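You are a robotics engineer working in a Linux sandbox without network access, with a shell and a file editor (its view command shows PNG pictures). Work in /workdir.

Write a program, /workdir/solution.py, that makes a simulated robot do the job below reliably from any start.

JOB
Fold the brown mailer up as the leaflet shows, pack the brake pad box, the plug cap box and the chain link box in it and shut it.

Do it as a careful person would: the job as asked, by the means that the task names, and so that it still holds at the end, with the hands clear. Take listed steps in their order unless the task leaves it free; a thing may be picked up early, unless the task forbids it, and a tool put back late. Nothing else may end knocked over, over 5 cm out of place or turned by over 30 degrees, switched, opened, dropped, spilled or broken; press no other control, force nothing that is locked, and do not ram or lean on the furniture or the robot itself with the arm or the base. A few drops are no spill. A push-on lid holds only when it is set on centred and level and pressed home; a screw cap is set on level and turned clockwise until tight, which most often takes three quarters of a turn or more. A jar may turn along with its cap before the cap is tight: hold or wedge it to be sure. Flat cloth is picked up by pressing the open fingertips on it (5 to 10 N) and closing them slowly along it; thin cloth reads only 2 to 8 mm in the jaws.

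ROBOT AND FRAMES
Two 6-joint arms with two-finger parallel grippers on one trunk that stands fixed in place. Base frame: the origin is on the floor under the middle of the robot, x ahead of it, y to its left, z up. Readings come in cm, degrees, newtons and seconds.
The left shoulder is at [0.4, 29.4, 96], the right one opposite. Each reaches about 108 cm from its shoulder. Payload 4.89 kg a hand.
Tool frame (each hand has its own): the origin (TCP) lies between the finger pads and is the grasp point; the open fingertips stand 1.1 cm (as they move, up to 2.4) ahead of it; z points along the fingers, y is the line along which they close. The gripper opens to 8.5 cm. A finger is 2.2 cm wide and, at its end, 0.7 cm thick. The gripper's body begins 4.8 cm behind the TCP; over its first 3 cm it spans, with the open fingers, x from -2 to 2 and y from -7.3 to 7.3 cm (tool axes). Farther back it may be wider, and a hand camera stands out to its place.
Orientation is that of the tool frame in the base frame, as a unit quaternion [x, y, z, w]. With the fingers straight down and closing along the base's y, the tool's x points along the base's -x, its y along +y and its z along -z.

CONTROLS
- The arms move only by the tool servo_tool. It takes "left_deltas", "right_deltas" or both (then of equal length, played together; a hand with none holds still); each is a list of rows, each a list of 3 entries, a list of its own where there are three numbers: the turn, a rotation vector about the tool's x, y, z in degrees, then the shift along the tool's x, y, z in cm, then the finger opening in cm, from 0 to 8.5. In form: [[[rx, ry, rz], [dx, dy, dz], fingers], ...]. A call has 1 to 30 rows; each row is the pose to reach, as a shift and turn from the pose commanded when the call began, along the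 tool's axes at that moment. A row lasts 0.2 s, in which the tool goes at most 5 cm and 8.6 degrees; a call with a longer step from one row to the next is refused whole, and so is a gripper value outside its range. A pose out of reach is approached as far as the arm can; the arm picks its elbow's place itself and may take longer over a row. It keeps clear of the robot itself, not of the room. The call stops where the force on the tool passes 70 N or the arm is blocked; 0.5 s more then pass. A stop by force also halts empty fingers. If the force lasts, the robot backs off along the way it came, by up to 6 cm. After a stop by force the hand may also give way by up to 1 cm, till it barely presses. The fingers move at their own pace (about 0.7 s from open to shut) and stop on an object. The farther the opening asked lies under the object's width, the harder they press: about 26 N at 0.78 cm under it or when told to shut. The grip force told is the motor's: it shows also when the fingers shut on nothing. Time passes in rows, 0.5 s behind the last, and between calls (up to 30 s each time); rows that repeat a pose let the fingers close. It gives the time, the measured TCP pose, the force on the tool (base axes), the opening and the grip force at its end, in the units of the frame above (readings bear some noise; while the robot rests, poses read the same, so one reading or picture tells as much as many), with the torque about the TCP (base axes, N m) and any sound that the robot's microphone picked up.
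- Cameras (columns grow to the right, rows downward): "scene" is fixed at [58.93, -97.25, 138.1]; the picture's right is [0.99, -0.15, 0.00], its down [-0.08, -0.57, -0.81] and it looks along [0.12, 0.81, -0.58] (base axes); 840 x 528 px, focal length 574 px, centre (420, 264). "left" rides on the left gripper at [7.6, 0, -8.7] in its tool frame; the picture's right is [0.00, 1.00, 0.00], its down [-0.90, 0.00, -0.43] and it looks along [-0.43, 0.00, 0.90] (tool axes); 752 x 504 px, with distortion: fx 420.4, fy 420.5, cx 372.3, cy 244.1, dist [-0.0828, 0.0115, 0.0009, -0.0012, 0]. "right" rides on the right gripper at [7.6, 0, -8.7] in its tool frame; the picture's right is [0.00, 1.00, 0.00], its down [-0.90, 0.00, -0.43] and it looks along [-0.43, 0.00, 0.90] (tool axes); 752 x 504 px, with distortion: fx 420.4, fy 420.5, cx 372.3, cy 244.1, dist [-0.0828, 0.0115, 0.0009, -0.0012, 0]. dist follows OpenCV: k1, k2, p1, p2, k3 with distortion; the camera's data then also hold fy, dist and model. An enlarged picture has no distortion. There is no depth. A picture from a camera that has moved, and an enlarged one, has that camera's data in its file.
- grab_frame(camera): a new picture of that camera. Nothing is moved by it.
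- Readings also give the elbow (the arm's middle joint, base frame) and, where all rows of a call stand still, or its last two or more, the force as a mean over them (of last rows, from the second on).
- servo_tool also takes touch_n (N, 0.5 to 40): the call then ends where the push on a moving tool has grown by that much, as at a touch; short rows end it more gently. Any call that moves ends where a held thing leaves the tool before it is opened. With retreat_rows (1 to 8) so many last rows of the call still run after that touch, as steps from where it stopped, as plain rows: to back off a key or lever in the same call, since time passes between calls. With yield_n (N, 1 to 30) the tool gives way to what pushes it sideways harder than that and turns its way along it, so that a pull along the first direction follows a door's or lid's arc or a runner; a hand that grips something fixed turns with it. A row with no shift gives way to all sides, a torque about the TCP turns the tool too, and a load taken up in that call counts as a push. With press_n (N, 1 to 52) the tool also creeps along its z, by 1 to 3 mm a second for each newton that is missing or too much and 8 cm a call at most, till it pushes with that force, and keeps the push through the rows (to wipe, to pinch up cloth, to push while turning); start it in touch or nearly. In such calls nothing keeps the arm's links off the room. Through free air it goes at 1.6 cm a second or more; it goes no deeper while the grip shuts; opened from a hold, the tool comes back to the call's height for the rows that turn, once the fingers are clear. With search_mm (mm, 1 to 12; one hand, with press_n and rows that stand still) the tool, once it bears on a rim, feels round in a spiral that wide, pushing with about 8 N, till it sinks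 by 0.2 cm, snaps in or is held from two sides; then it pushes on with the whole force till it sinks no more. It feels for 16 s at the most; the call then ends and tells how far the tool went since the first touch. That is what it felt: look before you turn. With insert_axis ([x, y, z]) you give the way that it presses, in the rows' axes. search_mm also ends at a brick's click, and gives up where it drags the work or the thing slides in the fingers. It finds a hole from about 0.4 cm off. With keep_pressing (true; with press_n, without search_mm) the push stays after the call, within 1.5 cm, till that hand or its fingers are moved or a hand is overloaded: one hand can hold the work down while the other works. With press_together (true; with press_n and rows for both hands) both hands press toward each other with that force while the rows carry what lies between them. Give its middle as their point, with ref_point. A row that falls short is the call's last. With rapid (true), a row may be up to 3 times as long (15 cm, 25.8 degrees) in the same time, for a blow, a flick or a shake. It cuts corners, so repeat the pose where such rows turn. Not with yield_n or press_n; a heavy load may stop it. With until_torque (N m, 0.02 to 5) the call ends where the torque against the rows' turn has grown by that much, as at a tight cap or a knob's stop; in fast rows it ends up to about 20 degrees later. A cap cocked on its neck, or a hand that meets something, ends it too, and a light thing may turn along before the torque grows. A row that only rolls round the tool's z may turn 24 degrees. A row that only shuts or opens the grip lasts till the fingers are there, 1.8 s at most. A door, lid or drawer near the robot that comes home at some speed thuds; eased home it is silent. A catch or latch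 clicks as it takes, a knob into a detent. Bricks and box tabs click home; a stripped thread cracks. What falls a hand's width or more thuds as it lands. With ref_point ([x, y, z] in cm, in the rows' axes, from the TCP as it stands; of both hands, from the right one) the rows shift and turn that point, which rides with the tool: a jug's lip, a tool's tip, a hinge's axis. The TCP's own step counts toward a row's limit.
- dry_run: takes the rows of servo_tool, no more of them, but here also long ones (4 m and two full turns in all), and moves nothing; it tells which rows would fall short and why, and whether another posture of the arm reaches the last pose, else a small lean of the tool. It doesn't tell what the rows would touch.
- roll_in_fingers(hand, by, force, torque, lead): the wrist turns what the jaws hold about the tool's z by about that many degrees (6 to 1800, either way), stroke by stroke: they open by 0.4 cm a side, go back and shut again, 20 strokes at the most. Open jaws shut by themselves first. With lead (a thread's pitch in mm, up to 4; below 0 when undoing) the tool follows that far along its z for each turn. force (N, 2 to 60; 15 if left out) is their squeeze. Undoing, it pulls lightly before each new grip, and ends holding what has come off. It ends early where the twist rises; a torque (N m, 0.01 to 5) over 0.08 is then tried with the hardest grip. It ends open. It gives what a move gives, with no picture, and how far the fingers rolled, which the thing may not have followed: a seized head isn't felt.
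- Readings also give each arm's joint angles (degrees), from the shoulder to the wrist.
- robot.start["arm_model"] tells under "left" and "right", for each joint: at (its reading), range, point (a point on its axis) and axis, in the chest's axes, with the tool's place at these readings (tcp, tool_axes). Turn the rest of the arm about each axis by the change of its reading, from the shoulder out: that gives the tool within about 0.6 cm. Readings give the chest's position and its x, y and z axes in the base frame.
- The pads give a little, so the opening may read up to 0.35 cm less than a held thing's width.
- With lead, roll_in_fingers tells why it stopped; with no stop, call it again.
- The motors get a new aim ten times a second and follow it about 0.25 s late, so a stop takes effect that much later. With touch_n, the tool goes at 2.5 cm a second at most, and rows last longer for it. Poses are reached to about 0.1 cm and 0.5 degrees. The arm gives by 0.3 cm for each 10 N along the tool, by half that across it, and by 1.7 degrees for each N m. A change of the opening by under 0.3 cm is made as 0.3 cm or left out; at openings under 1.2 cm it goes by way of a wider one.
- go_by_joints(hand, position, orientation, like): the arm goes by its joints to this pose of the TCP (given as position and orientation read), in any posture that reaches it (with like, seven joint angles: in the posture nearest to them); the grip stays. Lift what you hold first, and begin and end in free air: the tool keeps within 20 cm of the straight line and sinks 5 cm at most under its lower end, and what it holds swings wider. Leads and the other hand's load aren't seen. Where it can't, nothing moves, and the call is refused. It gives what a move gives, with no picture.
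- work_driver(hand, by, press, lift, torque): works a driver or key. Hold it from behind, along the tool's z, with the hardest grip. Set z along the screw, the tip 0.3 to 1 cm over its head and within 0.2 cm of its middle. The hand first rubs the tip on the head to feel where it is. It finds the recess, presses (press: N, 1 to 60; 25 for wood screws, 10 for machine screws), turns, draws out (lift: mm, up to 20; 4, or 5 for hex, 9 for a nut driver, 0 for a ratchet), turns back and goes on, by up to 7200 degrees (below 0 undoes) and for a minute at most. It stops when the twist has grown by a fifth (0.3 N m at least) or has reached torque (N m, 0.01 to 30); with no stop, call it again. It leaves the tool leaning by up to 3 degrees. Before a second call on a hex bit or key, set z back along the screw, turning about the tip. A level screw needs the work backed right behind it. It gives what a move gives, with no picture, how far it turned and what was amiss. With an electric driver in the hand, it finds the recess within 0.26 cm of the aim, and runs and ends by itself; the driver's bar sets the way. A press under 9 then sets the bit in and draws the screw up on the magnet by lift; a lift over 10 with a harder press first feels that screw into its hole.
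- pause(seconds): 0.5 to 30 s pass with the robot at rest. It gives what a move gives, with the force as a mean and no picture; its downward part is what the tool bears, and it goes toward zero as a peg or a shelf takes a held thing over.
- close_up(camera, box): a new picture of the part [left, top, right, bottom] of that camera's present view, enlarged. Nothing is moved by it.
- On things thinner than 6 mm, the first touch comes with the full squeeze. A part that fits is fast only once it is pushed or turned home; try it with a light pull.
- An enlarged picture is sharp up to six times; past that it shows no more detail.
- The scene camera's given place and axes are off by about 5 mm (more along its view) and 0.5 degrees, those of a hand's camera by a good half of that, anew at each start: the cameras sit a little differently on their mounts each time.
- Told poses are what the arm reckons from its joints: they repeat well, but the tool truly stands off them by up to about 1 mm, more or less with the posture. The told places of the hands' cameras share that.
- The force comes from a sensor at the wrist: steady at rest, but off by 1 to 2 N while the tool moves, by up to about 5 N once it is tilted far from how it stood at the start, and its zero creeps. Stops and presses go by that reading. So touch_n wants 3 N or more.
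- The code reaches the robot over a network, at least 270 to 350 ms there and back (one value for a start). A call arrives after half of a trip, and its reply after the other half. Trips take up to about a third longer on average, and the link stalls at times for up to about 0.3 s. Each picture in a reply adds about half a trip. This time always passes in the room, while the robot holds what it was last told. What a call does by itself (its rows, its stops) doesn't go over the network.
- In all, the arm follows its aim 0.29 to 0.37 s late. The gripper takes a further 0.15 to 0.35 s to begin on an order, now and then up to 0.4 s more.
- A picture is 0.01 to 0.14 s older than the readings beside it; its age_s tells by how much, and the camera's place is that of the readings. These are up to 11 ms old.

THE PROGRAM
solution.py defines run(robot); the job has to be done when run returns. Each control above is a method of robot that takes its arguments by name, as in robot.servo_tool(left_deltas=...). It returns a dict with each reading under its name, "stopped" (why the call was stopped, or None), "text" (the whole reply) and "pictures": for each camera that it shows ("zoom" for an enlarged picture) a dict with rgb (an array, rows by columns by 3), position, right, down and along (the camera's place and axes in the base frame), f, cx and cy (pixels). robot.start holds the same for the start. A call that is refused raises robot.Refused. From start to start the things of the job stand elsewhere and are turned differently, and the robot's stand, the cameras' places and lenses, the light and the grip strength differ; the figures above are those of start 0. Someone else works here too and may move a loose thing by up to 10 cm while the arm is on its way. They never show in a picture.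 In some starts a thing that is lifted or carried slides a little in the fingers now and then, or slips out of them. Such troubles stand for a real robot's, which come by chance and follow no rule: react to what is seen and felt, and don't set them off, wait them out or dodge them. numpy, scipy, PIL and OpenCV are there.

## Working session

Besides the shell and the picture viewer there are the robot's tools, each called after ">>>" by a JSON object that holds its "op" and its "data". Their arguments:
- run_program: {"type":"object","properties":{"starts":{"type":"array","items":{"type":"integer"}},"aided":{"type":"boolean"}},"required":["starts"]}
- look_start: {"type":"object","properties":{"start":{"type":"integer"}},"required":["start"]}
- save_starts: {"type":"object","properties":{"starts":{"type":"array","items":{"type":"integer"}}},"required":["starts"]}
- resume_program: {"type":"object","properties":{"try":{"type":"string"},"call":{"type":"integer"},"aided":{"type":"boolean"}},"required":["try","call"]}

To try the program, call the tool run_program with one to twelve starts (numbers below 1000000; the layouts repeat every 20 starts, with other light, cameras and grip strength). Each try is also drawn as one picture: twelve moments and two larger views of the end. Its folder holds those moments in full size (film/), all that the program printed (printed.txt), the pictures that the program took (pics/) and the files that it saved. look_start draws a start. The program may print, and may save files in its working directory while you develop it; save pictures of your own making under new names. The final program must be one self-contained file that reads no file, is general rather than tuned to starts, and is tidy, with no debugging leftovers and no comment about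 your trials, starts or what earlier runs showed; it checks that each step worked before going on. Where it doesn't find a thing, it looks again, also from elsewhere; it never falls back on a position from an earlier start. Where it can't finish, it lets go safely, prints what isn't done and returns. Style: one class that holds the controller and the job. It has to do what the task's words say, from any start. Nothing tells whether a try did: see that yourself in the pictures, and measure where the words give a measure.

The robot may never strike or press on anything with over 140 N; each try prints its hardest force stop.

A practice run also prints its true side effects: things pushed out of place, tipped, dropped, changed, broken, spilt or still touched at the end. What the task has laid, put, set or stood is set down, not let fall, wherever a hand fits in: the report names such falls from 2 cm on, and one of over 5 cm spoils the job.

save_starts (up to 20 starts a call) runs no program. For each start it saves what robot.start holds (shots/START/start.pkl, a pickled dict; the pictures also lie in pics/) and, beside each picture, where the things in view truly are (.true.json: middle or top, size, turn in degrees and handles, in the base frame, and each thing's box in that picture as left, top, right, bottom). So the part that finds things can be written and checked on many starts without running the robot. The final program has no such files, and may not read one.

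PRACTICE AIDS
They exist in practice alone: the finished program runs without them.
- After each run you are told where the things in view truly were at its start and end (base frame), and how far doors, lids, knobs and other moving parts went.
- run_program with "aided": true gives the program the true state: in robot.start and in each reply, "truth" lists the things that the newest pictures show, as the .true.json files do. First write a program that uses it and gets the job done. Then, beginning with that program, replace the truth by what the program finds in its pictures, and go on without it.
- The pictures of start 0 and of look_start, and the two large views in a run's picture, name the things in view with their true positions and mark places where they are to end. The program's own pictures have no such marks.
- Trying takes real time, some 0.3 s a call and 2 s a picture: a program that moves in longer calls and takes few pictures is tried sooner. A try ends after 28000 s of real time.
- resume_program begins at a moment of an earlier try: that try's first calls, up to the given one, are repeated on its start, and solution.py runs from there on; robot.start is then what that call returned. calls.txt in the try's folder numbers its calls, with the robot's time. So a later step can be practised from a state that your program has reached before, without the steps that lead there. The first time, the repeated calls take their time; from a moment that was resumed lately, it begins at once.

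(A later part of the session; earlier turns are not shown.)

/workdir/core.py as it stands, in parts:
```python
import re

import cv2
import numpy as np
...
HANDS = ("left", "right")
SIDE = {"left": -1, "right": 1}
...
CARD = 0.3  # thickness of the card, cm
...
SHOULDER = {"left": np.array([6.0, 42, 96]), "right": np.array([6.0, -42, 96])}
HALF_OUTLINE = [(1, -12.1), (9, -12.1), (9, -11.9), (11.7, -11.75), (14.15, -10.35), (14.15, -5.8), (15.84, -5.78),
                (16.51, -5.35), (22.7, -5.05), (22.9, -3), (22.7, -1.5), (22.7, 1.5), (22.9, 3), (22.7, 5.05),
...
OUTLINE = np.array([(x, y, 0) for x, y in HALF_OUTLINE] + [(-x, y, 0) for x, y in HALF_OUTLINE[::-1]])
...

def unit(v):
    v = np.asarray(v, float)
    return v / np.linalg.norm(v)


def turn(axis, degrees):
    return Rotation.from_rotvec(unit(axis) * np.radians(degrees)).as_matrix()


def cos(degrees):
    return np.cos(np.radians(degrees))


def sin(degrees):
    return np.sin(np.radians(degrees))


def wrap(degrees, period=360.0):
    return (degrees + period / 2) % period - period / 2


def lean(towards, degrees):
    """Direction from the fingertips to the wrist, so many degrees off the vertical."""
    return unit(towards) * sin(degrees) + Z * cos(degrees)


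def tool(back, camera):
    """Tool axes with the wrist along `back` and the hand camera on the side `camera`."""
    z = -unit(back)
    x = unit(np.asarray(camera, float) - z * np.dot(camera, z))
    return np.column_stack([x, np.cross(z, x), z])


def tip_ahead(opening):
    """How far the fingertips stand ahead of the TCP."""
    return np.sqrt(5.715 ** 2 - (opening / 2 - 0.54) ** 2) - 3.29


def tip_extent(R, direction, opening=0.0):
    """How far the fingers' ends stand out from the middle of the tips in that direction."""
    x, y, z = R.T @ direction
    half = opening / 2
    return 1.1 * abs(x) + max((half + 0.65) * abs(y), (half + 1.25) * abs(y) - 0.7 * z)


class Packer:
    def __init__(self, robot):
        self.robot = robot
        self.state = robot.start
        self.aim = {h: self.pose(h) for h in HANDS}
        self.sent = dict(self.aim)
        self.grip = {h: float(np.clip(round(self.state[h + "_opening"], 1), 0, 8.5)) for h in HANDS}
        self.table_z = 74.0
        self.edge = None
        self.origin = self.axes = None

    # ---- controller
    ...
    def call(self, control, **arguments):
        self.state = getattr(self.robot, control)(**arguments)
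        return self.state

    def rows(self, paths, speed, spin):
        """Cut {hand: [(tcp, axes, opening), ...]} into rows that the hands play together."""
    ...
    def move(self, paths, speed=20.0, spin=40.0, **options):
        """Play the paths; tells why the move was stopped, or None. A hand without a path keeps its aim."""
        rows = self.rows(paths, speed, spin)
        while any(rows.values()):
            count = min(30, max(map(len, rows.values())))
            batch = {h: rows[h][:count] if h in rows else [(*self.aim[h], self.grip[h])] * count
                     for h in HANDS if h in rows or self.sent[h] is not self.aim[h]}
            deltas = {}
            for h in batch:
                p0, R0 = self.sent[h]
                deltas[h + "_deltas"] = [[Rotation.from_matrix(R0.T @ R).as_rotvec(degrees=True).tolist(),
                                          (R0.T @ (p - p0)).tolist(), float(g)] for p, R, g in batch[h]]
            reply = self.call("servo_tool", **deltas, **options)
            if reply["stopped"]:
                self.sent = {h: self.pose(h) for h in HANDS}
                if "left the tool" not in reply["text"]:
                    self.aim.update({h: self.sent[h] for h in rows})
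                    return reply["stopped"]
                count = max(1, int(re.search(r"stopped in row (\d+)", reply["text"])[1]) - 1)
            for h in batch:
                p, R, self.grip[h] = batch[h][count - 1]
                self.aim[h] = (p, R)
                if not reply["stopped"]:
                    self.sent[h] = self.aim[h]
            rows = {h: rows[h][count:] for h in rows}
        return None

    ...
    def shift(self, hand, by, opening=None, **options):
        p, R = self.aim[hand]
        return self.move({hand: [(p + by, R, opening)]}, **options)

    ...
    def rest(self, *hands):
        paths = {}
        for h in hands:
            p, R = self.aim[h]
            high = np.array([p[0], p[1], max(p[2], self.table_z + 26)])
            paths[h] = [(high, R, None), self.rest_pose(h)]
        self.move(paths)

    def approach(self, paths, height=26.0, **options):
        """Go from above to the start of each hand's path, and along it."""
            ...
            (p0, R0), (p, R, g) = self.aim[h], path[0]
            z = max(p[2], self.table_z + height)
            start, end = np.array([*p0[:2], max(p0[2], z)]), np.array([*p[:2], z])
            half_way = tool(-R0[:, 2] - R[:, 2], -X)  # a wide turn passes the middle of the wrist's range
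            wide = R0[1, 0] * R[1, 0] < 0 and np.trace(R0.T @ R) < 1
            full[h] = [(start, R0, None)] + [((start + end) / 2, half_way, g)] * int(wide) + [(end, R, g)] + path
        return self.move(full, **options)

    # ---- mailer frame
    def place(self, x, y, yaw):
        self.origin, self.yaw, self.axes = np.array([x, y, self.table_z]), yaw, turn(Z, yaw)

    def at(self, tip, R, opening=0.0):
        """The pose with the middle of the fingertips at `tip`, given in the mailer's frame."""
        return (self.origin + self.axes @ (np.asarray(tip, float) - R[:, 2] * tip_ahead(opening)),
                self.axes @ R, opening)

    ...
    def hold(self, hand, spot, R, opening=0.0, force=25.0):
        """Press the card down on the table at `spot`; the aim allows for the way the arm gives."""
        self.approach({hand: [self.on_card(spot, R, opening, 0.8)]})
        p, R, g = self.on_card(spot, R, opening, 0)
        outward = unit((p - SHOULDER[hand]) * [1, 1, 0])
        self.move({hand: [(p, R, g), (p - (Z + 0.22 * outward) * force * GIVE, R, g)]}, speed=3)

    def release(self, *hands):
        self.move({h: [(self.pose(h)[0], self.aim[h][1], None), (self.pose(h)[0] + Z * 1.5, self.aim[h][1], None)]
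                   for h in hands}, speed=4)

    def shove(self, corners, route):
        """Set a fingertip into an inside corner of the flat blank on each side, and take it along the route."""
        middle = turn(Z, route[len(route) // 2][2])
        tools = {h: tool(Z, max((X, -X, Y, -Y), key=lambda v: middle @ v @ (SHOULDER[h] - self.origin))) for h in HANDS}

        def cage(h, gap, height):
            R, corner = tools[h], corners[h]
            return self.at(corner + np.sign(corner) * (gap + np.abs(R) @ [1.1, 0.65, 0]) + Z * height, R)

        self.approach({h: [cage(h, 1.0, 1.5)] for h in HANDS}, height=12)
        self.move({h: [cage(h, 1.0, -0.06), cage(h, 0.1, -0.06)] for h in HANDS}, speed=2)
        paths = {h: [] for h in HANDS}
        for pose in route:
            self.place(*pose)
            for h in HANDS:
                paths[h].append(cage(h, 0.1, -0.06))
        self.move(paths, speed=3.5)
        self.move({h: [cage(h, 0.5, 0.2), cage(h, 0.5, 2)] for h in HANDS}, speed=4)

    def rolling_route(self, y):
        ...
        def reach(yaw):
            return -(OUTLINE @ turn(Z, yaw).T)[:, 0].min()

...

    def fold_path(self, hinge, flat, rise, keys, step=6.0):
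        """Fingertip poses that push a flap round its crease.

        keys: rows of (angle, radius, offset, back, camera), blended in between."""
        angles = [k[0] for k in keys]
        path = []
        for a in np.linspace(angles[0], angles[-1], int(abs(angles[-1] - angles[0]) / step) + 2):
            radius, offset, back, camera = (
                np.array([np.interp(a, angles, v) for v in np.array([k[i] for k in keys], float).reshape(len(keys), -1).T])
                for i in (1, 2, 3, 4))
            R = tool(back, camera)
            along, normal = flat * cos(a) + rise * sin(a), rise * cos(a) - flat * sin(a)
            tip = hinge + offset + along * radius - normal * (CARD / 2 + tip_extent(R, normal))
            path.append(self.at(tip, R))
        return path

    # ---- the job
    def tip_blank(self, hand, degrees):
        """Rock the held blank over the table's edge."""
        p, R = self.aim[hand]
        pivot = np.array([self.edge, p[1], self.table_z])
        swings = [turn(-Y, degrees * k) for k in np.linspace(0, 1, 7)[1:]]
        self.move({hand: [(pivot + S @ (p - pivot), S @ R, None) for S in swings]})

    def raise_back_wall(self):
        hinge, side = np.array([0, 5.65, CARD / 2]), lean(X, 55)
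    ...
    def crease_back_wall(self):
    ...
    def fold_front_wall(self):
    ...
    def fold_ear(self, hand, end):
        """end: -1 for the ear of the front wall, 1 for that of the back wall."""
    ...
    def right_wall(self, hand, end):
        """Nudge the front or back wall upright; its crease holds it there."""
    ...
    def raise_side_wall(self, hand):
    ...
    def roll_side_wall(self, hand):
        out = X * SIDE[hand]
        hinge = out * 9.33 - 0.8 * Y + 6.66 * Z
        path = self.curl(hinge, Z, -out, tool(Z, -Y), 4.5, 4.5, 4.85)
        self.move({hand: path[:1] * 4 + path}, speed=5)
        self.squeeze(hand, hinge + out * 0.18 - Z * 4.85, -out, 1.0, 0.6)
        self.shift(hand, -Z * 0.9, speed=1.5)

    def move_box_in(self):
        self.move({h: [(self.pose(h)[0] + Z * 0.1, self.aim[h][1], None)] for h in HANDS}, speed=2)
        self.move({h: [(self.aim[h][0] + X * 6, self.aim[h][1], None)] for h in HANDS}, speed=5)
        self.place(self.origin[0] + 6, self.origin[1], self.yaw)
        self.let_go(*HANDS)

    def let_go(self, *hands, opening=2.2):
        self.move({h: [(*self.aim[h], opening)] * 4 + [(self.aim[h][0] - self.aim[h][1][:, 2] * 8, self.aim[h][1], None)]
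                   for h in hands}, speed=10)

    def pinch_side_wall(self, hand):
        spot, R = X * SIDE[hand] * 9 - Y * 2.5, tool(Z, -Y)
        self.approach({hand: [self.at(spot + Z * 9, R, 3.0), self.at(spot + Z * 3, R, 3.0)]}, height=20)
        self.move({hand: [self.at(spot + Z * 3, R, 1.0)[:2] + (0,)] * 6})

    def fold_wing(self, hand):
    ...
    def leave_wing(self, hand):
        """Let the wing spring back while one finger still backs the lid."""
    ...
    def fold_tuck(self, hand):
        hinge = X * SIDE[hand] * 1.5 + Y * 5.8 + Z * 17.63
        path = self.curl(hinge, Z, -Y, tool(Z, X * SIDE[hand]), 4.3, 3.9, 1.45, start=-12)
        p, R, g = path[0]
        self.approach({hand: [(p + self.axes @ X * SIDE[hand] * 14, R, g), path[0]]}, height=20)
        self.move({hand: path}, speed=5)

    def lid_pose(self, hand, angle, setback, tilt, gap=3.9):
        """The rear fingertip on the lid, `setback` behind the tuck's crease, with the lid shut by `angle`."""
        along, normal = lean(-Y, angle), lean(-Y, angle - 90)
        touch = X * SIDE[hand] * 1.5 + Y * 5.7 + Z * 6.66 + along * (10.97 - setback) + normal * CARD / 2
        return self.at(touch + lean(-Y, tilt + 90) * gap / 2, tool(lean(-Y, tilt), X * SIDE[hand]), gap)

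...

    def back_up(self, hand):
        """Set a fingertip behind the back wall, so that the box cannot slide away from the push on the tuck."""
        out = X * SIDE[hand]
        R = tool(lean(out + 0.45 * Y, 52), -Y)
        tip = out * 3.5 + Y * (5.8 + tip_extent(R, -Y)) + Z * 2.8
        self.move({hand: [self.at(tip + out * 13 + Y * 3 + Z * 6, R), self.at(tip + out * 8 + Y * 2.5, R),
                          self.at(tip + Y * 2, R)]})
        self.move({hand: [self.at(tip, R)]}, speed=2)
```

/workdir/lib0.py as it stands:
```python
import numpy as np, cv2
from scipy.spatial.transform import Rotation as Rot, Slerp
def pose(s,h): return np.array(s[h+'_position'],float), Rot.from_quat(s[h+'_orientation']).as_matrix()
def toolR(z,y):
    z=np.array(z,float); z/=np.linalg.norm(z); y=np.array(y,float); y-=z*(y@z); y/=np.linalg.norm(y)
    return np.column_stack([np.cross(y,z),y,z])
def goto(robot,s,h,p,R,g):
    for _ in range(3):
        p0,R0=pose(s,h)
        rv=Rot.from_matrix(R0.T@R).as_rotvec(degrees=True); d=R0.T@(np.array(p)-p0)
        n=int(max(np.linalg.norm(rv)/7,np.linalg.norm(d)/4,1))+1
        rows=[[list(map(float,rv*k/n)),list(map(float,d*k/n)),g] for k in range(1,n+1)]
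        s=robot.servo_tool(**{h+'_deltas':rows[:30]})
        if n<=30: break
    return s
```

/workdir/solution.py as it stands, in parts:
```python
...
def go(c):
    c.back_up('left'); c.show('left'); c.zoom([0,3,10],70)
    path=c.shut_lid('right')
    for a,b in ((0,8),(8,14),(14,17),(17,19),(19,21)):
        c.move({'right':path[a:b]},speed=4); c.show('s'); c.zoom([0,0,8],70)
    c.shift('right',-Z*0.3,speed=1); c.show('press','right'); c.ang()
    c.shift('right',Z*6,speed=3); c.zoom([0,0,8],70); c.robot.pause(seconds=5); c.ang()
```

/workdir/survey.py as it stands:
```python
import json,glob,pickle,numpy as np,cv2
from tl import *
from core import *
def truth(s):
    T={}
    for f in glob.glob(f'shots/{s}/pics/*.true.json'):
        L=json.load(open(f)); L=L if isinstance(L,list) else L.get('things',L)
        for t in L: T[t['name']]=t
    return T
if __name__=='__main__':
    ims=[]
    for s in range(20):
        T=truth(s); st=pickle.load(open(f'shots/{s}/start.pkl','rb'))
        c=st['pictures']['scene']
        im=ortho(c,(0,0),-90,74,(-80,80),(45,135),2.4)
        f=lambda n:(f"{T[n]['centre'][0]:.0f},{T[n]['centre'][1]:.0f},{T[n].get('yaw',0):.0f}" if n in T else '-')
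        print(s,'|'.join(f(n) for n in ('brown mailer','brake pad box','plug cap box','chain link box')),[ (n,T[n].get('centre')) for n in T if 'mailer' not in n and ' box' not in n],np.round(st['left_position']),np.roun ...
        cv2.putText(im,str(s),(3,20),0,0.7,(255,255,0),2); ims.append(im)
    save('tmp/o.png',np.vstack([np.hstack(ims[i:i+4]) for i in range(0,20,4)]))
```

View /workdir/tmp/o.png

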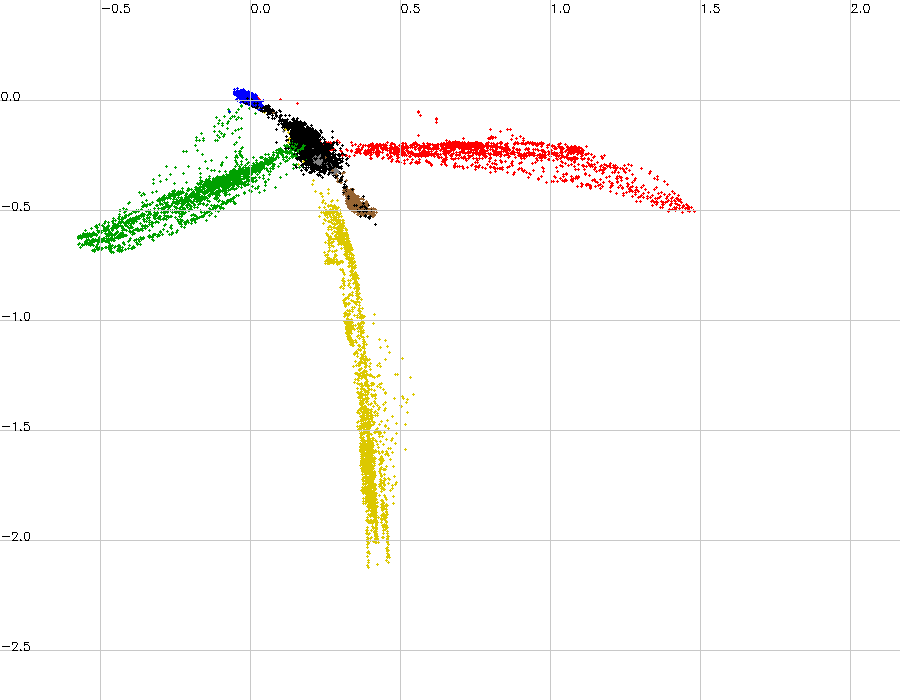

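```bash
cd /workdir && cp core.py core_v1.py && python3 - <<'EOF'
s=open('core.py').read()
# ---------- constants
a=s.index('HALF_OUTLINE'); b=s.index('def unit(v)')
s=s[:a]+'''CAMERA, CAMERA_AXIS = np.array([7.6, 0, -8.7]), np.array([-0.43, 0, 0.9])  # in the tool frame
BOXES = {"brake pad box": (8.8, 5.2, 1.7), "plug cap box": (7.6, 2.8, 1.7), "chain link box": (5.0, 4.0, 1.6)}
# Where each box goes in the tray: x, y and the height of what it lies on.
BERTHS = {"brake pad box": (-1.9, 0.4, CARD), "plug cap box": (3.0, 0.4, CARD), "chain link box": (-1.9, 0.4, CARD + 1.7)}

# The mailer's frame has its origin under the middle of the base and y towards the lid.
# Its half at x > 0, panel by panel: what the panel hangs on, a point and the axis of that crease, its flat outline.
PANELS = {
    "base": (None, (0, 0), X, [(0, -5.65), (9.33, -5.65), (9.33, 5.65), (0, 5.65)]),
    "front": ("base", (0, -5.65), -X, [(0, -12.1), (9, -12.1), (9, -5.65), (0, -5.65)]),
    "back": ("base", (0, 5.65), X, [(0, 5.65), (9, 5.65), (9, 12.16), (0, 12.16)]),
    "front_ear": ("front", (9, 0), -Y, [(9, -5.8), (14.15, -5.8), (14.15, -10.35), (11.7, -11.75), (9, -11.9)]),
    "back_ear": ("back", (9, 0), -Y, [(9, 5.8), (14.15, 5.8), (14.15, 10.35), (11.7, 11.75), (9, 11.9)]),
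    "outer": ("base", (9.33, 0), -Y, [(9.33, -5.75), (15.84, -5.75), (15.84, 5.75), (9.33, 5.75)]),
    "inner": ("outer", (15.84, 0), -Y, [(15.84, -5.35), (22.8, -5.05), (22.8, 5.05), (15.84, 5.35)]),
    "lid": ("back", (0, 12.16), X, [(0, 12.16), (8.19, 12.16), (8.19, 23.14), (0, 23.14)]),
    "wing": ("lid", (8.19, 0), -Y, [(8.19, 12.3), (10, 12.9), (12, 14.5), (13.75, 17), (13.75, 20.4), (8.19, 22.4)]),
    "tuck": ("lid", (0, 23.14), X, [(0, 23.14), (7.7, 23.14), (7.7, 26.5), (7, 28.2), (5.3, 28.9), (0, 28.9)]),
}
TRAY = dict(front=90, back=90, front_ear=90, back_ear=90, outer=90, inner=180)
CORNER = np.array([14.15, 5.78, 0])  # inside corner between an ear and a side flap
PIVOT = np.array([0, 8.4, 0])  # middle of the flat blank
# Plan of the table: one cell a centimetre, rows along x and columns along y.
PLAN = np.stack(np.meshgrid(np.arange(35.0, 125), np.arange(-80.0, 81), indexing="ij"), axis=-1)


'''+s[b:]
# ---------- geometry + vision helpers
b=s.index('class Packer')
s=s[:b]+'''def mailer(**folds):
    """The mailer's panels with their creases folded by so many degrees."""
    frames, pieces = {None: (np.eye(3), Z * CARD / 2)}, []
    for name, (parent, point, axis, outline) in PANELS.items():
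        (R, t), S, crease = frames[parent], turn(axis, folds.get(name, 0)), np.array([*point, 0])
        frames[name] = R, t = R @ S, t + R @ (crease - S @ crease)
        points = np.pad(outline, ((0, 0), (0, 1))) @ R.T + t
        pieces += [points, points * [-1, 1, 1]]
    return pieces


def cuboid(size):
    return [np.array([(i, j, k) for i in (-0.5, 0.5) for j in (-0.5, 0.5) for k in (0, 1)]) * size]


def placed(pieces, x, y, yaw, z=0.0):
    R = turn(Z, yaw)
    return [points @ R.T + [x, y, z] for points in pieces]


def project(view, points):
    d = points - view["position"]
    depth = np.maximum(d @ view["along"], 1.0)
    return np.stack([view["cx"] + view["f"] * (d @ view["right"]) / depth,
                     view["cy"] + view["f"] * (d @ view["down"]) / depth], axis=-1)


def paint(shape, outlines):
    """Mask of convex pieces whose corners are given as (column, row)."""
    mask = np.zeros(shape, np.uint8)
    for corners in outlines:
        cv2.fillConvexPoly(mask, cv2.convexHull(np.round(corners * 16).astype(np.int32)), 1, shift=4)
    return mask


def silhouette(view, pieces):
    return paint(view["mat"].shape, [project(view, points) for points in pieces])


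def footprint(pieces):
    return paint(PLAN.shape[:2], [(points[:, :2] - PLAN[0, 0])[:, ::-1] for points in pieces])


def from_above(views, colour, z):
    """Which cells of the plan show that colour in any view, at height z."""
    cells = np.dstack([PLAN, np.full(PLAN.shape[:2], z)])
    return np.max([cv2.remap(view[colour].astype(np.uint8), project(view, cells).astype(np.float32), None,
                             cv2.INTER_NEAREST) for view in views], axis=0)


def clearance(mask):
    """Distance of each cell from the nearest set one."""
    return cv2.distanceTransform((mask == 0).astype(np.uint8), cv2.DIST_L2, cv2.DIST_MASK_PRECISE)


def fit(views, evidence, shape, guesses, steps):
    """Climb from the best guess to the values at which shape(*values) covers most evidence.

    Also gives the mean evidence under that silhouette."""
    def score(values):
        pieces = shape(*values)
        masks = [silhouette(view, pieces) for view in views]
        areas = [cv2.countNonZero(mask) for mask in masks]
        return sum(cv2.mean(e, mask)[0] * area for e, mask, area in zip(evidence, masks, areas)), sum(areas)

    values = np.array(max(guesses, key=score), float)
    best = score(values)
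    for scale in 0.5 ** np.arange(5):
        better = True
        while better:
            better = False
            for step in np.vstack([np.diag(steps), -np.diag(steps)]) * scale:
                trial = score(values + step)
                if trial[0] > best[0] + 1e-3:
                    values, best, better = values + step, trial, True
    return values, best[0] / max(best[1], 1)


'''+s[b:]
s=s.replace('''        self.origin = self.axes = None
''','''        self.origin = self.axes = self.yaw = None
        self.mat_colour = {}
        self.table = None
        self.boxes = {}
''')
# ---------- seeing
b=s.index('    # ---- mailer frame')
s=s[:b]+'''    # ---- seeing
    def look(self, hand):
        """A picture from that hand with a mask for each colour; colours are judged against the blue mat."""
        view = dict(self.robot.grab_frame(camera=hand)["pictures"][hand])
        f, cx, cy = view["f"], view["cx"], view["cy"]
        rgb = cv2.undistort(view["rgb"], np.array([[f, 0, cx], [0, view.get("fy", f), cy], [0, 0, 1]]),
                            np.array(view.get("dist", np.zeros(5))), None, np.array([[f, 0, cx], [0, f, cy], [0, 0, 1]]))
        red, green, blue = np.log(cv2.GaussianBlur(rgb.astype(np.float32), (0, 0), 1.0) + 6).transpose(2, 0, 1)
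        colour = np.dstack([red - green, blue - green, green])
        if hand not in self.mat_colour:
            bright = green > np.median(green) - 0.5
            mat = bright & (np.abs(blue - red - np.percentile((blue - red)[bright], 88)) < 0.1)
            self.mat_colour[hand] = np.median(colour[mat], axis=0)
        r, b, light = (colour - self.mat_colour[hand]).transpose(2, 0, 1)
        view["mat"] = (np.hypot(r, b) < 0.15) & (light > -1.0)
        view["card"] = (np.hypot(r - 0.36, (b + 0.5) / 1.2) < 0.11) & (light > -1.2) & (light < 0.55)
        view["brake pad box"] = (r > 0.42) & (b > -0.1 - 0.45 * r)
        view["plug cap box"] = (r > 0.15) & (r < 0.6) & ((b < -0.78) | (b < -0.42) & (light > 0.55))
        view["chain link box"] = (b < -0.22) & (r < -0.1 - 0.5 * b) & (r < 0.1)
        view["pale"] = ~view["mat"] & ~view["card"] & (light > -0.3)
        return view

    def view_pose(self, target, R, distance):
        return np.asarray(target, float) - R @ (CAMERA + CAMERA_AXIS * distance), R, 8.5

    def overview(self, spread=22.0, tilt=12.0):
        R = tool(lean(-X, tilt), -X)
        self.approach({h: [self.view_pose([82, -SIDE[h] * spread, self.table_z], R, 62)] for h in HANDS})
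        return [self.look(h) for h in HANDS]

    def search(self, what, finder, views=None):
        """What the finder makes of the views; where it finds nothing, it gets others from elsewhere."""
        for spread, tilt in ((22, 12), (38, 12), (15, 0), (32, -6)):
            found = finder(views or self.overview(spread, tilt))
            if found is not None:
                return found
            views = None
        raise RuntimeError(f"the {what} cannot be seen")

    def find_edge(self, views):
        """Where the mat begins, ahead of the robot."""
        xs, ys = np.arange(40, 80, 0.1), np.arange(-50.0, 51)
        points = np.stack(np.meshgrid(xs, ys, [self.table_z], indexing="ij"), axis=-1)[:, :, 0]
        edges = []
        for view in views:
            mat = cv2.remap(view["mat"].astype(np.uint8), project(view, points).astype(np.float32), None, cv2.INTER_NEAREST)
            mat = cv2.morphologyEx(mat, cv2.MORPH_OPEN, np.ones((21, 1), np.uint8))
            firsts = xs[mat.argmax(axis=0)][mat.any(axis=0)]
            if len(firsts) > 15:
                edges.append(np.median(firsts[np.abs(firsts - np.percentile(firsts, 15)) < 0.8]))
        return np.mean(edges) if edges else None

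    def card_evidence(self, views):
        return [view["card"] - (view["mat"] + 0.5 * view["pale"]).astype(np.float32) for view in views]

    def find_blank(self, views):
        """x, y, yaw of the flat blank and the height it lies at."""
        plan = from_above(views, "card", self.table_z).astype(np.float32) - from_above(views, "mat", self.table_z)
        flat, matches = mailer(), []
        for yaw in range(0, 360, 4):
            pattern = paint((61, 61), [points[:, 1::-1] for points in placed(flat, 30, 30, yaw)])
            match = cv2.filter2D(plan, -1, pattern.astype(np.float32), borderType=cv2.BORDER_CONSTANT)
            matches.append((match.max(), *PLAN.reshape(-1, 2)[match.argmax()], yaw, self.table_z))
        pose, cover = fit(views, self.card_evidence(views), lambda *pose: placed(flat, *pose),
                          [match[1:] for match in sorted(matches)[-6:]], (1, 1, 3, 1))
        return pose if cover > 0.6 else None

    def find_box(self, name, views, floor=0.0):
        """x, y, yaw of a box that lies `floor` above the table."""
        z, size = self.table_z + floor, BOXES[name]
        plan = cv2.blur((from_above(views, name, z + 1) & self.table).astype(np.float32), (5, 5))
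        if plan.max() < 0.2:
            return None
        x, y = PLAN.reshape(-1, 2)[cv2.GaussianBlur(plan, (0, 0), 1.5).argmax()]
        evidence = [np.where(view[name], 1, 0.6 * view["pale"] - (view["mat"] | view["card"])).astype(np.float32)
                    for view in views]
        pose, cover = fit(views, evidence, lambda *pose: placed(cuboid(size), *pose, z),
                          [(x, y, yaw) for yaw in range(0, 180, 15)], (0.8, 0.8, 10))
        return pose if cover > 0.5 else None

    def survey(self):
        """Find the table, the flat blank and the boxes."""
        views = self.overview()
        *pose, z = self.search("mailer", self.find_blank, views)
        if self.edge is None:
            self.table_z = z
            self.place(*pose)
            self.feel_table()
            self.edge = self.search("table's edge", self.find_edge, views)
        self.place(*pose)
        self.mat = from_above(views, "mat", self.table_z)
        solid = cv2.morphologyEx(self.mat, cv2.MORPH_OPEN, np.ones((5, 5), np.uint8))
        self.table = paint(solid.shape, [np.argwhere(solid)[:, ::-1]])
        for name in BOXES:
            self.boxes[name] = self.search(name, lambda views: self.find_box(name, views), views)

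    def feel_table(self):
        """Take the table's height by touching the flat blank with each hand."""
        heights = []
        for hand in HANDS:
            spots = [self.origin + self.axes @ [x, y, 0] for x, y in ((-6, 0), (6, 0), (0, -8), (0, 16))]
            spot = min(spots, key=lambda p: np.linalg.norm(p - SHOULDER[hand]))
            start = self.aim[hand]
            self.approach({hand: [(spot + Z * (1.8 + tip_ahead(0)), tool(Z, -X), 0)]})
            if not self.shift(hand, -Z * 3.5, speed=0.7, touch_n=4):
                raise RuntimeError("the table is not where it was seen")
            heights.append(self.pose(hand)[0][2] - tip_ahead(0) - CARD)
            self.move({hand: [(self.aim[hand][0] + Z * 5, self.aim[hand][1], None), (*start, 8.5)]})
        self.table_z = np.mean(heights)

'''+s[b:]
s=s.replace("-(OUTLINE @ turn(Z, yaw).T)[:, 0].min()","-np.vstack(placed(mailer(), 0, 0, yaw))[:, 0].min()")
open('core.py','w').write(s)
EOF
sed -i 's/^from core import \*/from core import *\nfrom core_v1 import OUTLINE\nfrom tl import project/' survey.py
cat > vtest.py <<'EOF'
from survey import truth
from core import *
import pickle,time,sys,glob
class R:
    def __init__(s,st): s.start=st
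    def grab_frame(s,camera): return s.start
for s in sorted(int(d.split('/')[1]) for d in glob.glob('shots/*')):
    T=truth(s); c=Packer(R(pickle.load(open(f'shots/{s}/start.pkl','rb')))); t0=time.time()
    views=[c.look(h) for h in HANDS]
    p=c.find_blank(views); t=T['brown mailer']
    out=f"{s} edge {c.find_edge(views):.1f} blank "+('None' if p is None else str(np.round([p[0]-t['centre'][0],p[1]-t['centre'][1],wrap(p[2]-t['yaw']),p[3]-74],1)))
    mat=from_above(views,'mat',74); solid = cv2.morphologyEx(mat, cv2.MORPH_OPEN, np.ones((5, 5), np.uint8)); c.table = paint(solid.shape, [np.argwhere(solid)[:, ::-1]])
    for n in BOXES:
        p=c.find_box(n,views); t=T[n]
        out+=' | '+('None' if p is None else str(np.round([p[0]-t['centre'][0],p[1]-t['centre'][1],wrap(p[2]-t['yaw'],180)],1)))
    print(out,f'{time.time()-t0:.1f}s')
EOF
python3 vtest.py
```

```text
0 edge 58.0 blank [ 0.1  0.2  0.6 -0.2] | [-0.3  0.1  1. ] | [0.7 0.  1.1] | [ 0.3 -0.1  1.1] 0.5s
1 edge 57.8 blank [-0.4 -0.  -1.   0. ] | [-0.2  0.  -0.1] | None | [-0.5  0.4  0.2] 0.4s
2 edge 63.3 blank [ 0.2  0.2 -0.8 -0.4] | [ 0.   0.1 -0.2] | [0.  0.1 0.9] | [-0.1  0.1  0.2] 0.4s
3 edge 58.0 blank [ 0.2 -0.3 -0.4 -0.7] | [-0.2 -0.2 -2.6] | [-0.2 -0.4 -1.5] | [-0.3 -0.4 -2.6] 0.5s
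4 edge 58.4 blank [-0.  -0.3  0.1  0.8] | [ 0.5 -0.3  0.5] | None | [ 0.3  0.  -1. ] 0.4s
5 edge 57.9 blank [ 0.   0.4  0.5 -0.3] | [-0.2  0.4  1. ] | [ 0.   0.4 -1.8] | [-0.2  0.2  0.8] 0.4s
6 edge 63.1 blank [ 0.3  0.3 -0.2  0. ] | [0.3 0.5 0.6] | [-0.2  0.5  0.2] | [0.  0.2 0.8] 0.4s
7 edge 62.9 blank [-0.5 -0.1  0.3  0.4] | [-0.3 -0.6  2. ] | [ 0.  -0.1  1.2] | [0.  0.  2.5] 0.4s
8 edge 62.9 blank [-0.1 -0.   0.2 -0.8] | None | None | [-0.3 -0.4  2.2] 0.4s
9 edge 63.2 blank [ 0.1 -0.3 -0.6 -0.1] | [ 0.3 -0.1 -0.2] | [ 0.1 -0.6 -1. ] | [ 0.  -0.5 -0.4] 0.4s
10 edge 58.1 blank [ 0.1 -0.2 -0.1 -0.3] | [ 0.3 -0.2  0.2] | [-0.2 -0.1  0.8] | [-0.4 -0.2  0.6] 0.4s
11 edge 58.1 blank [-0.1  0.2 -0.8  0.7] | [ 0.3 -0.2  0.2] | [0.  0.4 0.4] | [0.5 0.4 3.2] 0.4s
12 edge 63.4 blank [ 0.5  0.3 -0.3 -0.2] | [0.2 0.3 1.1] | None | [ 0.4  0.2 -0.5] 0.4s
13 edge 58.0 blank [-0.1  0.1 -0.6  0. ] | [-0.1 -0.7  0.5] | None | [-0.1  0.2 -0.2] 0.4s
14 edge 58.0 blank [ 0.  -0.2 -0.5  0.1] | [0.4 0.2 0.2] | [-0.4 -0.1 -1.5] | [-0.4 -0.1 -0.2] 0.4s
15 edge 58.0 blank [ 0.1  0.1 -0.8  0.2] | [0.5 0.5 0.1] | [-0.1  0.  -0.1] | [ 0.  -0.1  0.1] 0.4s
16 edge 62.9 blank [ 0.1  0.1 -0.1 -0.2] | [-0.   0.  -0.5] | [-0.1  0.1 -0.6] | [-0.2  0.  -1. ] 0.4s
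17 edge 58.4 blank [ 0.1  0.2 -0.7  0.3] | [ 0.4 -0.   0. ] | [ 0.4  0.2 -0.2] | [ 0.1  0.4 -1.5] 0.4s
18 edge 63.1 blank [ 0.  -0.1  0.6 -0.2] | [ 0.1  0.  -0.5] | [ 0.  -0.2 -0.2] | [ 0.  -0.1  0.6] 0.4s
19 edge 58.3 blank [-0.1  0.1 -0.1 -0.2] | [ 0.2 -0.1  0. ] | None | [ 0.   0.  -1.8] 0.4s
```

```bash
cd /workdir && python3 - <<'EOF'
s=open('core.py').read()
a=s.index('    def shove(self'); b=s.index('    def fold_path(self')
s=s[:a]+'''    # ---- moving the small boxes
    def nearer_hand(self, name):
        return "left" if self.boxes[name][1] > 0 else "right"

    def grasp(self, hand, name):
        """The most upright grasp within reach: TCP, tool axes and the width between the jaws."""
        x, y, yaw = self.boxes[name]
        length, width, _ = BOXES[name]
        centre = np.array([x, y, self.table_z])
        home = unit((SHOULDER[hand] - centre) * [1, 1, 0])
        grasps = []
        for quarter, span in ((0, width), (90, length)):
            along, across = (v * np.sign(v @ home) for v in turn(Z, yaw + quarter).T[:2])
            for pitch, roll in product((6, 14, 22, 30, 38), (0, 8)):
                R = tool(lean(along, pitch) + across * sin(roll), along)
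                p = centre + Z * (0.45 + tip_extent(R, -Z, span)) - R[:, 2] * tip_ahead(span)
                excess = np.linalg.norm((p - R[:, 2] * 24 - SHOULDER[hand])[:2]) - REACH
                if span < 7.8:
                    grasps.append((max(excess, 0) * 30 + pitch + 2 * roll + quarter * span / 10, p, R, span))
        return min(grasps, key=lambda grasp: grasp[0])[1:]

    def holds(self, hand, span):
        return abs(self.state[hand + "_opening"] - span) < 0.55

    def pick(self, name):
        """Look at the box from close by and lift it. Gives the hand and the width held."""
        for _ in range(8):
            hand = self.nearer_hand(name)
            p, R, span = self.grasp(hand, name)
            self.approach({hand: [(p - R[:, 2] * 9, R, min(span + 2.6, 8.5))]}, height=14)
            expected, found = self.boxes[name], self.find_box(name, [self.look(hand)])
            if found is None:
                self.boxes[name] = self.search(name, lambda views: self.find_box(name, views))
                self.rest(*HANDS)
                continue
            self.boxes[name] = found
            if np.linalg.norm((found - expected)[:2]) > 2.5:
                continue
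            p, R, span = self.grasp(hand, name)
            self.move({hand: [(p - R[:, 2] * 3, R, min(span + 2.6, 8.5))]})
            if not self.move({hand: [(p, R, None)]}, speed=2.5, touch_n=8):
                self.move({hand: [(p, R, span - 1.1)] * 7})
                if self.holds(hand, span):
                    self.shift(hand, Z * 2.8, speed=6)
                    if self.holds(hand, span):
                        self.in_hand[hand] = name, span, turn(Z, -found[2]), p - [*found[:2], self.table_z], R
                        return hand
            self.move({hand: [(*self.aim[hand], min(span + 2.6, 8.5))] * 4 + [(p - R[:, 2] * 9, R, None)]})
        raise RuntimeError(f"the {name} could not be picked up")

    def carrying(self, hand, spot, yaw):
        """The pose that has the middle of the held box's underside at `spot` and the camera towards the robot."""
        _, _, undo, offset, R = self.in_hand[hand]
        S = min((turn(Z, yaw + half) @ undo for half in (0, 180)), key=lambda S: (S @ R)[0, 0])
        return spot + S @ offset, S @ R, None

    def carry(self, hand, spots, yaw, speed=14.0):
        """Tells whether the box is still in the jaws after the move."""
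        self.move({hand: [self.carrying(hand, spot, yaw) for spot in spots]}, speed=speed)
        if not self.holds(hand, self.in_hand[hand][1]):
            del self.in_hand[hand]
        return hand in self.in_hand

    def set_down(self, hand, depth):
        """Lower the held box till it rests, at most that far, and let go."""
        self.shift(hand, -Z * depth, speed=1.5, touch_n=4)
        span = self.in_hand.pop(hand)[1]
        p, R = self.aim[hand]
        self.move({hand: [(p, R, span + 0.7)] * 5 + [(p + Z * 2, R, None)]}, speed=4)
        self.shift(hand, Z * 9)

    def clear_way(self):
        """Move aside each box that lies where the blank or the hands will pass."""
        poses = [(*self.origin[:2], self.yaw), *self.rolling_route(), (self.edge + 2, 0, -90)]
        room = clearance(footprint([p for pose in poses for p in placed(mailer(), *pose)]) | (abs(PLAN[..., 1]) < 21))
        moved = False
        for name in sorted(BOXES, key=lambda name: -abs(self.boxes[name][1])):
            covered = {n: footprint(placed(cuboid(BOXES[n]), *self.boxes[n])) for n in BOXES}
            own, hand = covered.pop(name), self.nearer_hand(name)
            stretch = np.linalg.norm(PLAN - SHOULDER[hand][:2], axis=-1)
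            if room[own > 0].min() > 3 and stretch[own > 0].mean() < REACH:
                continue
            free = self.mat | (clearance(own) < 3) & self.table
            margin = np.min([room - 3.5, clearance(1 - free) - 1, clearance(sum(covered.values())) - 3], axis=0)
            margin -= np.hypot(*BOXES[name][:2]) / 2
            merit = np.minimum(margin, 1.5) - 0.03 * np.linalg.norm(PLAN - self.boxes[name][:2], axis=-1)
            best = np.where(stretch < REACH - 3, merit, -99).argmax()
            if margin.flat[best] < -1.5:
                raise RuntimeError(f"there is no room to set the {name} aside")
            spot = np.array([*PLAN.reshape(-1, 2)[best], self.table_z])
            hand = self.pick(name)
            if self.carry(hand, [spot + Z * 2.8, spot + Z * 0.8], 0):
                self.set_down(hand, 1.3)
                self.boxes[name] = np.array([*spot[:2], 0])
            self.rest(hand)
            moved = True
        return moved

    def pack(self, name):
        x, y, floor = BERTHS[name]
        for _ in range(4):
            hand = self.pick(name)
            gate = self.origin + self.axes @ [SIDE[hand] * 20, -1, 0]
            detour = np.array([gate[0], self.boxes[name][1], self.table_z])

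            def berth(height, ahead=0.0):
                return self.origin + self.axes @ [x, y - ahead, height]

            if self.carry(hand, [detour + Z * 2.8, gate + Z * 2.8, gate + Z * 8.5, berth(8.5, 1)], self.yaw + 90):
                self.track_tray([self.look(hand)])
                if self.carry(hand, [berth(8.5), berth(floor + 1.9)], self.yaw + 90, speed=8):
                    self.set_down(hand, 2.4)
            self.move({hand: [self.at([x / 2, -1, 12], tool(lean(-Y, 6), -Y), 8.5)]})
            found = self.find_box(name, [self.look(hand)], floor)
            self.shift(hand, self.axes @ X * SIDE[hand] * 24)
            self.rest(hand)
            if found is not None and all(abs(self.axes.T @ ([*found[:2], 0] - self.origin))[:2] < [8, 5]):
                self.boxes[name] = found
                return
            self.boxes[name] = self.search(name, lambda views: self.find_box(name, views))
            self.rest(*HANDS)
        raise RuntimeError(f"the {name} could not be packed")

    # ---- moving the flat blank
    def shove(self, corners, route):
        """Set a fingertip into an inside corner of the flat blank on each side, and take it along the route."""
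        middle = turn(Z, route[len(route) // 2][2])
        cameras = {h: max((X, -X, Y, -Y), key=lambda v: middle @ v @ (SHOULDER[h] - self.origin)) for h in HANDS}

        def cage(h, gap, height):
            corner = corners[h]
            stretch = np.linalg.norm((self.origin + self.axes @ corner - SHOULDER[h])[:2])
            R = tool(lean(-corner * X, np.clip((stretch - REACH + 3) * 2.6, 0, 30)), cameras[h])
            size = np.abs(R) @ [1.1, 0.65, 0]
            return self.at(corner + np.sign(corner) * (gap + size) + Z * (height + size[2]), R)

        self.approach({h: [cage(h, 1.0, 1.5)] for h in HANDS}, height=10)
        self.move({h: [cage(h, 1.0, -0.06), cage(h, 0.1, -0.06)] for h in HANDS}, speed=2)
        paths = {h: [] for h in HANDS}
        for pose in route:
            self.place(*pose)
            for h in HANDS:
                paths[h].append(cage(h, 0.1, -0.06))
        self.move(paths, speed=3.5)
        self.move({h: [cage(h, 0.5, 0.2), cage(h, 0.5, 2)] for h in HANDS}, speed=4)

    def rolling_route(self):
        """Poses that turn the lid away from the robot while little of the blank overhangs the edge."""
        def reach(yaw):
            return -np.vstack(placed(mailer(), 0, 0, yaw))[:, 0].min()

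        change = wrap(-90 - self.yaw)
        first = self.edge + reach(self.yaw) - self.origin[0]
        last = max(first, 2.0)
        y = (self.origin + self.axes @ PIVOT)[1]
        count = int(max(abs(change) / 2, abs(y) / 0.6, (last - first) / 0.3)) + 1
        route = []
        for step in range(1, count + 1):
            yaw, overhang = self.yaw + change * step / count, min(first + 0.6 * step, last)
            route.append((self.edge + reach(yaw) - overhang, y * (1 - step / count) - (turn(Z, yaw) @ PIVOT)[1], yaw))
        return route

    def bring_to_edge(self):
        """Turn the blank and draw it forward till the front wall hangs over the table's edge."""
        def lasts(corner):
            """For how much of the route that corner stays on the left, and by how far."""
            left = [(turn(Z, yaw) @ corner)[1] for _, _, yaw in route]
            count = next((i for i, y in enumerate(left) if y < 3), len(left))
            return count, min(left[:count], default=0)

        route = self.rolling_route()
        while route:
            corner = max((CORNER * [i, j, 0] for i in (-1, 1) for j in (-1, 1)), key=lasts)
            count = lasts(corner)[0]
            self.shove({"left": corner, "right": -corner}, route[:count])
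            route = route[count:]
        self.shove({"left": CORNER * [-1, 1, 0], "right": CORNER}, [(self.edge + 2, self.origin[1], -90)])

    def line_up(self):
        for _ in range(6):
            self.survey()
            if self.clear_way():
                continue
            self.bring_to_edge()
            if self.agrees(self.search("mailer", self.find_blank)):
                return
        raise RuntimeError("the blank could not be brought to the table's edge")

    # ---- folding
'''+s[b:]
s=s.replace("    # ---- the job\n","")
s=s.replace("import re\n","import re\nfrom itertools import product\n")
s=s.replace("CAMERA, CAMERA_AXIS","REACH = 89.0  # how far from the shoulder, seen from above, the wrist is taken\nCAMERA, CAMERA_AXIS",1)
s=s.replace("        self.boxes = {}\n","        self.boxes = {}\n        self.in_hand = {}\n        self.clicks = 0\n")
s=s.replace('''        self.state = getattr(self.robot, control)(**arguments)
''','''        self.state = getattr(self.robot, control)(**arguments)
        self.clicks += sum(line.count("click") for line in self.state["text"].split("\\n") if line.startswith("heard"))
''')
s=s.replace('''                    return reply["stopped"]
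''','''                    if "touch_n" not in options:
                        raise RuntimeError(f"a move was stopped ({reply['stopped']})")
                    return reply["stopped"]
''')
s=s.replace('''    def survey(self):''','''    def agrees(self, pose):
        """Whether a pose seen is the one that the mailer was given, within what the cameras can tell."""
        return np.linalg.norm(pose[:2] - self.origin[:2]) < 0.9 and abs(wrap(pose[2] - self.yaw)) < 2.5

    def find_tray(self, views, **folds):
        """x, y, yaw of the folded mailer and the angle of its lid."""
        def shape(x, y, yaw, lid):
            return placed(mailer(**TRAY, **folds, lid=lid), x, y, yaw, self.table_z)

        shifts = product((0, -4, 4, -8, 8), repeat=2)
        guesses = [(self.origin[0] + dx, self.origin[1] + dy, self.yaw, folds.get("tuck", 0)) for dx, dy in shifts]
        pose, cover = fit(views, self.card_evidence(views), shape, guesses, (1, 1, 4, 4))
        return pose if cover > 0.3 else None

    def track_tray(self, views=None):
        """Follow the tray if it has been moved."""
        pose = self.search("mailer", self.find_tray, views)
        if not self.agrees(pose):
            self.place(*pose[:3])

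    def survey(self):''')
s=s.replace('''        self.shift(hand, -Z * 0.9, speed=1.5)
''','''        self.shift(hand, -Z * 0.9, speed=1.5)
        self.move({hand: [(*self.aim[hand], 0)] * 4})
''')
a=s.index('    def lid_pose(')
s=s[:a]+'''    def back_up(self, hand):
        """Set a fingertip behind the back wall, so that the box cannot slide away from the push on the tuck."""
        out = X * SIDE[hand]
        R = tool(lean(out + 0.45 * Y, 52), -Y)
        tip = out * 2.5 + Y * (5.8 + tip_extent(R, -Y)) + Z * 2.8
        self.move({hand: [self.at(tip + out * 14 + Y * 3 + Z * 6, R), self.at(tip + out * 9 + Y * 2.5, R),
                          self.at(tip + Y * 2, R)]})
        self.move({hand: [self.at(tip, R)]}, speed=2)

    def lid_pose(self, hand, angle, setback, tilt, gap):
        """The rear fingertip on the lid, `setback` behind the tuck's crease, with the lid shut by `angle`."""
        along, normal = lean(-Y, angle), lean(-Y, angle - 90)
        touch = X * SIDE[hand] * 0.8 + Y * 5.7 + Z * 6.66 + along * (10.97 - setback) + normal * CARD / 2
        return self.at(touch + lean(-Y, tilt + 90) * gap / 2, tool(lean(-Y, tilt), X * SIDE[hand]), gap)

    def shut_lid(self, hand):
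        """One finger swings the lid down, the other keeps the tuck bent till it is inside the front wall."""
        path = []
        for angle in np.linspace(4, 68, 17):
            slant = angle * 36 / 68
            path.append(self.lid_pose(hand, angle, 3.9 * cos(slant - 64) / sin(64) - 0.23, angle - slant, 3.9))
        path += [self.lid_pose(hand, *key) for key in ((72, 3.4, 20, 3.9), (77, 3.2, 8, 4.4), (82, 3, 0, 4.9), (91.5, 2.8, 0, 4.9))]
        self.move({hand: path}, speed=4)
        self.shift(hand, Z * 5, speed=6)

    # ---- the job
    def fold_walls(self):
        self.rest(*HANDS)
        self.raise_back_wall()
        self.crease_back_wall()
        self.fold_front_wall()
        for end in (-1, 1):
            self.fold_ear("right", end)
        self.release("left")
        self.rest("left")
        self.hold("right", [8.5, -0.4], tool(Z, -Y), 7.0, force=30)
        for end in (-1, 1):
            self.fold_ear("left", end)
        for end in (1, -1):
            self.right_wall("left", end)

    def lock_side_walls(self):
        self.raise_side_wall("left")
        self.roll_side_wall("left")
        self.release("right")
        self.shift("right", Z * 8)
        self.raise_side_wall("right")
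        self.roll_side_wall("right")
        self.move_box_in()
        self.rest(*HANDS)

    def shut(self):
        self.track_tray()
        self.rest(*HANDS)
        self.pinch_side_wall("right")
        self.fold_wing("left")
        self.let_go("right")
        self.shift("right", self.axes @ X * 12)
        self.fold_wing("right")
        self.leave_wing("right")
        self.fold_tuck("right")
        self.leave_wing("left")
        self.back_up("left")
        self.shut_lid("right")
        self.shift("left", self.axes @ [-12, 3, 3])
        self.rest(*HANDS)
'''
s=s.replace("hinge = X * SIDE[hand] * 1.5 + Y * 5.8 + Z * 17.63","hinge = X * SIDE[hand] * 0.8 + Y * 5.8 + Z * 17.63").replace("4.3, 3.9, 1.45, start=-12)","4.3, 3.9, 1.65, start=-12)")
open('core.py','w').write(s)
EOF
sed -n '/^def go/,$p' runs/021_start9/solution.py | head -30; sed -n '/^def go/,$p' runs/023_start9/solution.py | head -30; grep -n "def fk\|def ik" lib.py lib0.py
```

```text
def go(c):
    c.robot.n=75; c.edge=63.0; c.place(65,0.3,-90)
    p,R,g=c.on_card([8.5,-0.4],tool(Z,-Y),7,0); c.aim['right']=c.sent['right']=(p-(Z+0.22*unit((p-SHOULDER['right'])*[1,1,0]))*1.35,R); c.grip['right']=7.0
    c.roll_side_wall('left')
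    c.move({'left':[(*c.aim['left'],0)]*5}); c.show('shut','left'); c.ang('',('scene','right'))
    c.release('right'); c.shift('right',Z*8); c.ang('rel')
    c.raise_side_wall('right'); c.show('up'); c.ang()
    c.roll_side_wall('right')
    c.move({h:[(*c.aim[h],2.5)]*4 for h in HANDS}); c.move({h:[(c.aim[h][0]+Z*8,c.aim[h][1],None)] for h in HANDS}); c.rest(*HANDS); c.zoom([0,0,6],70)
```

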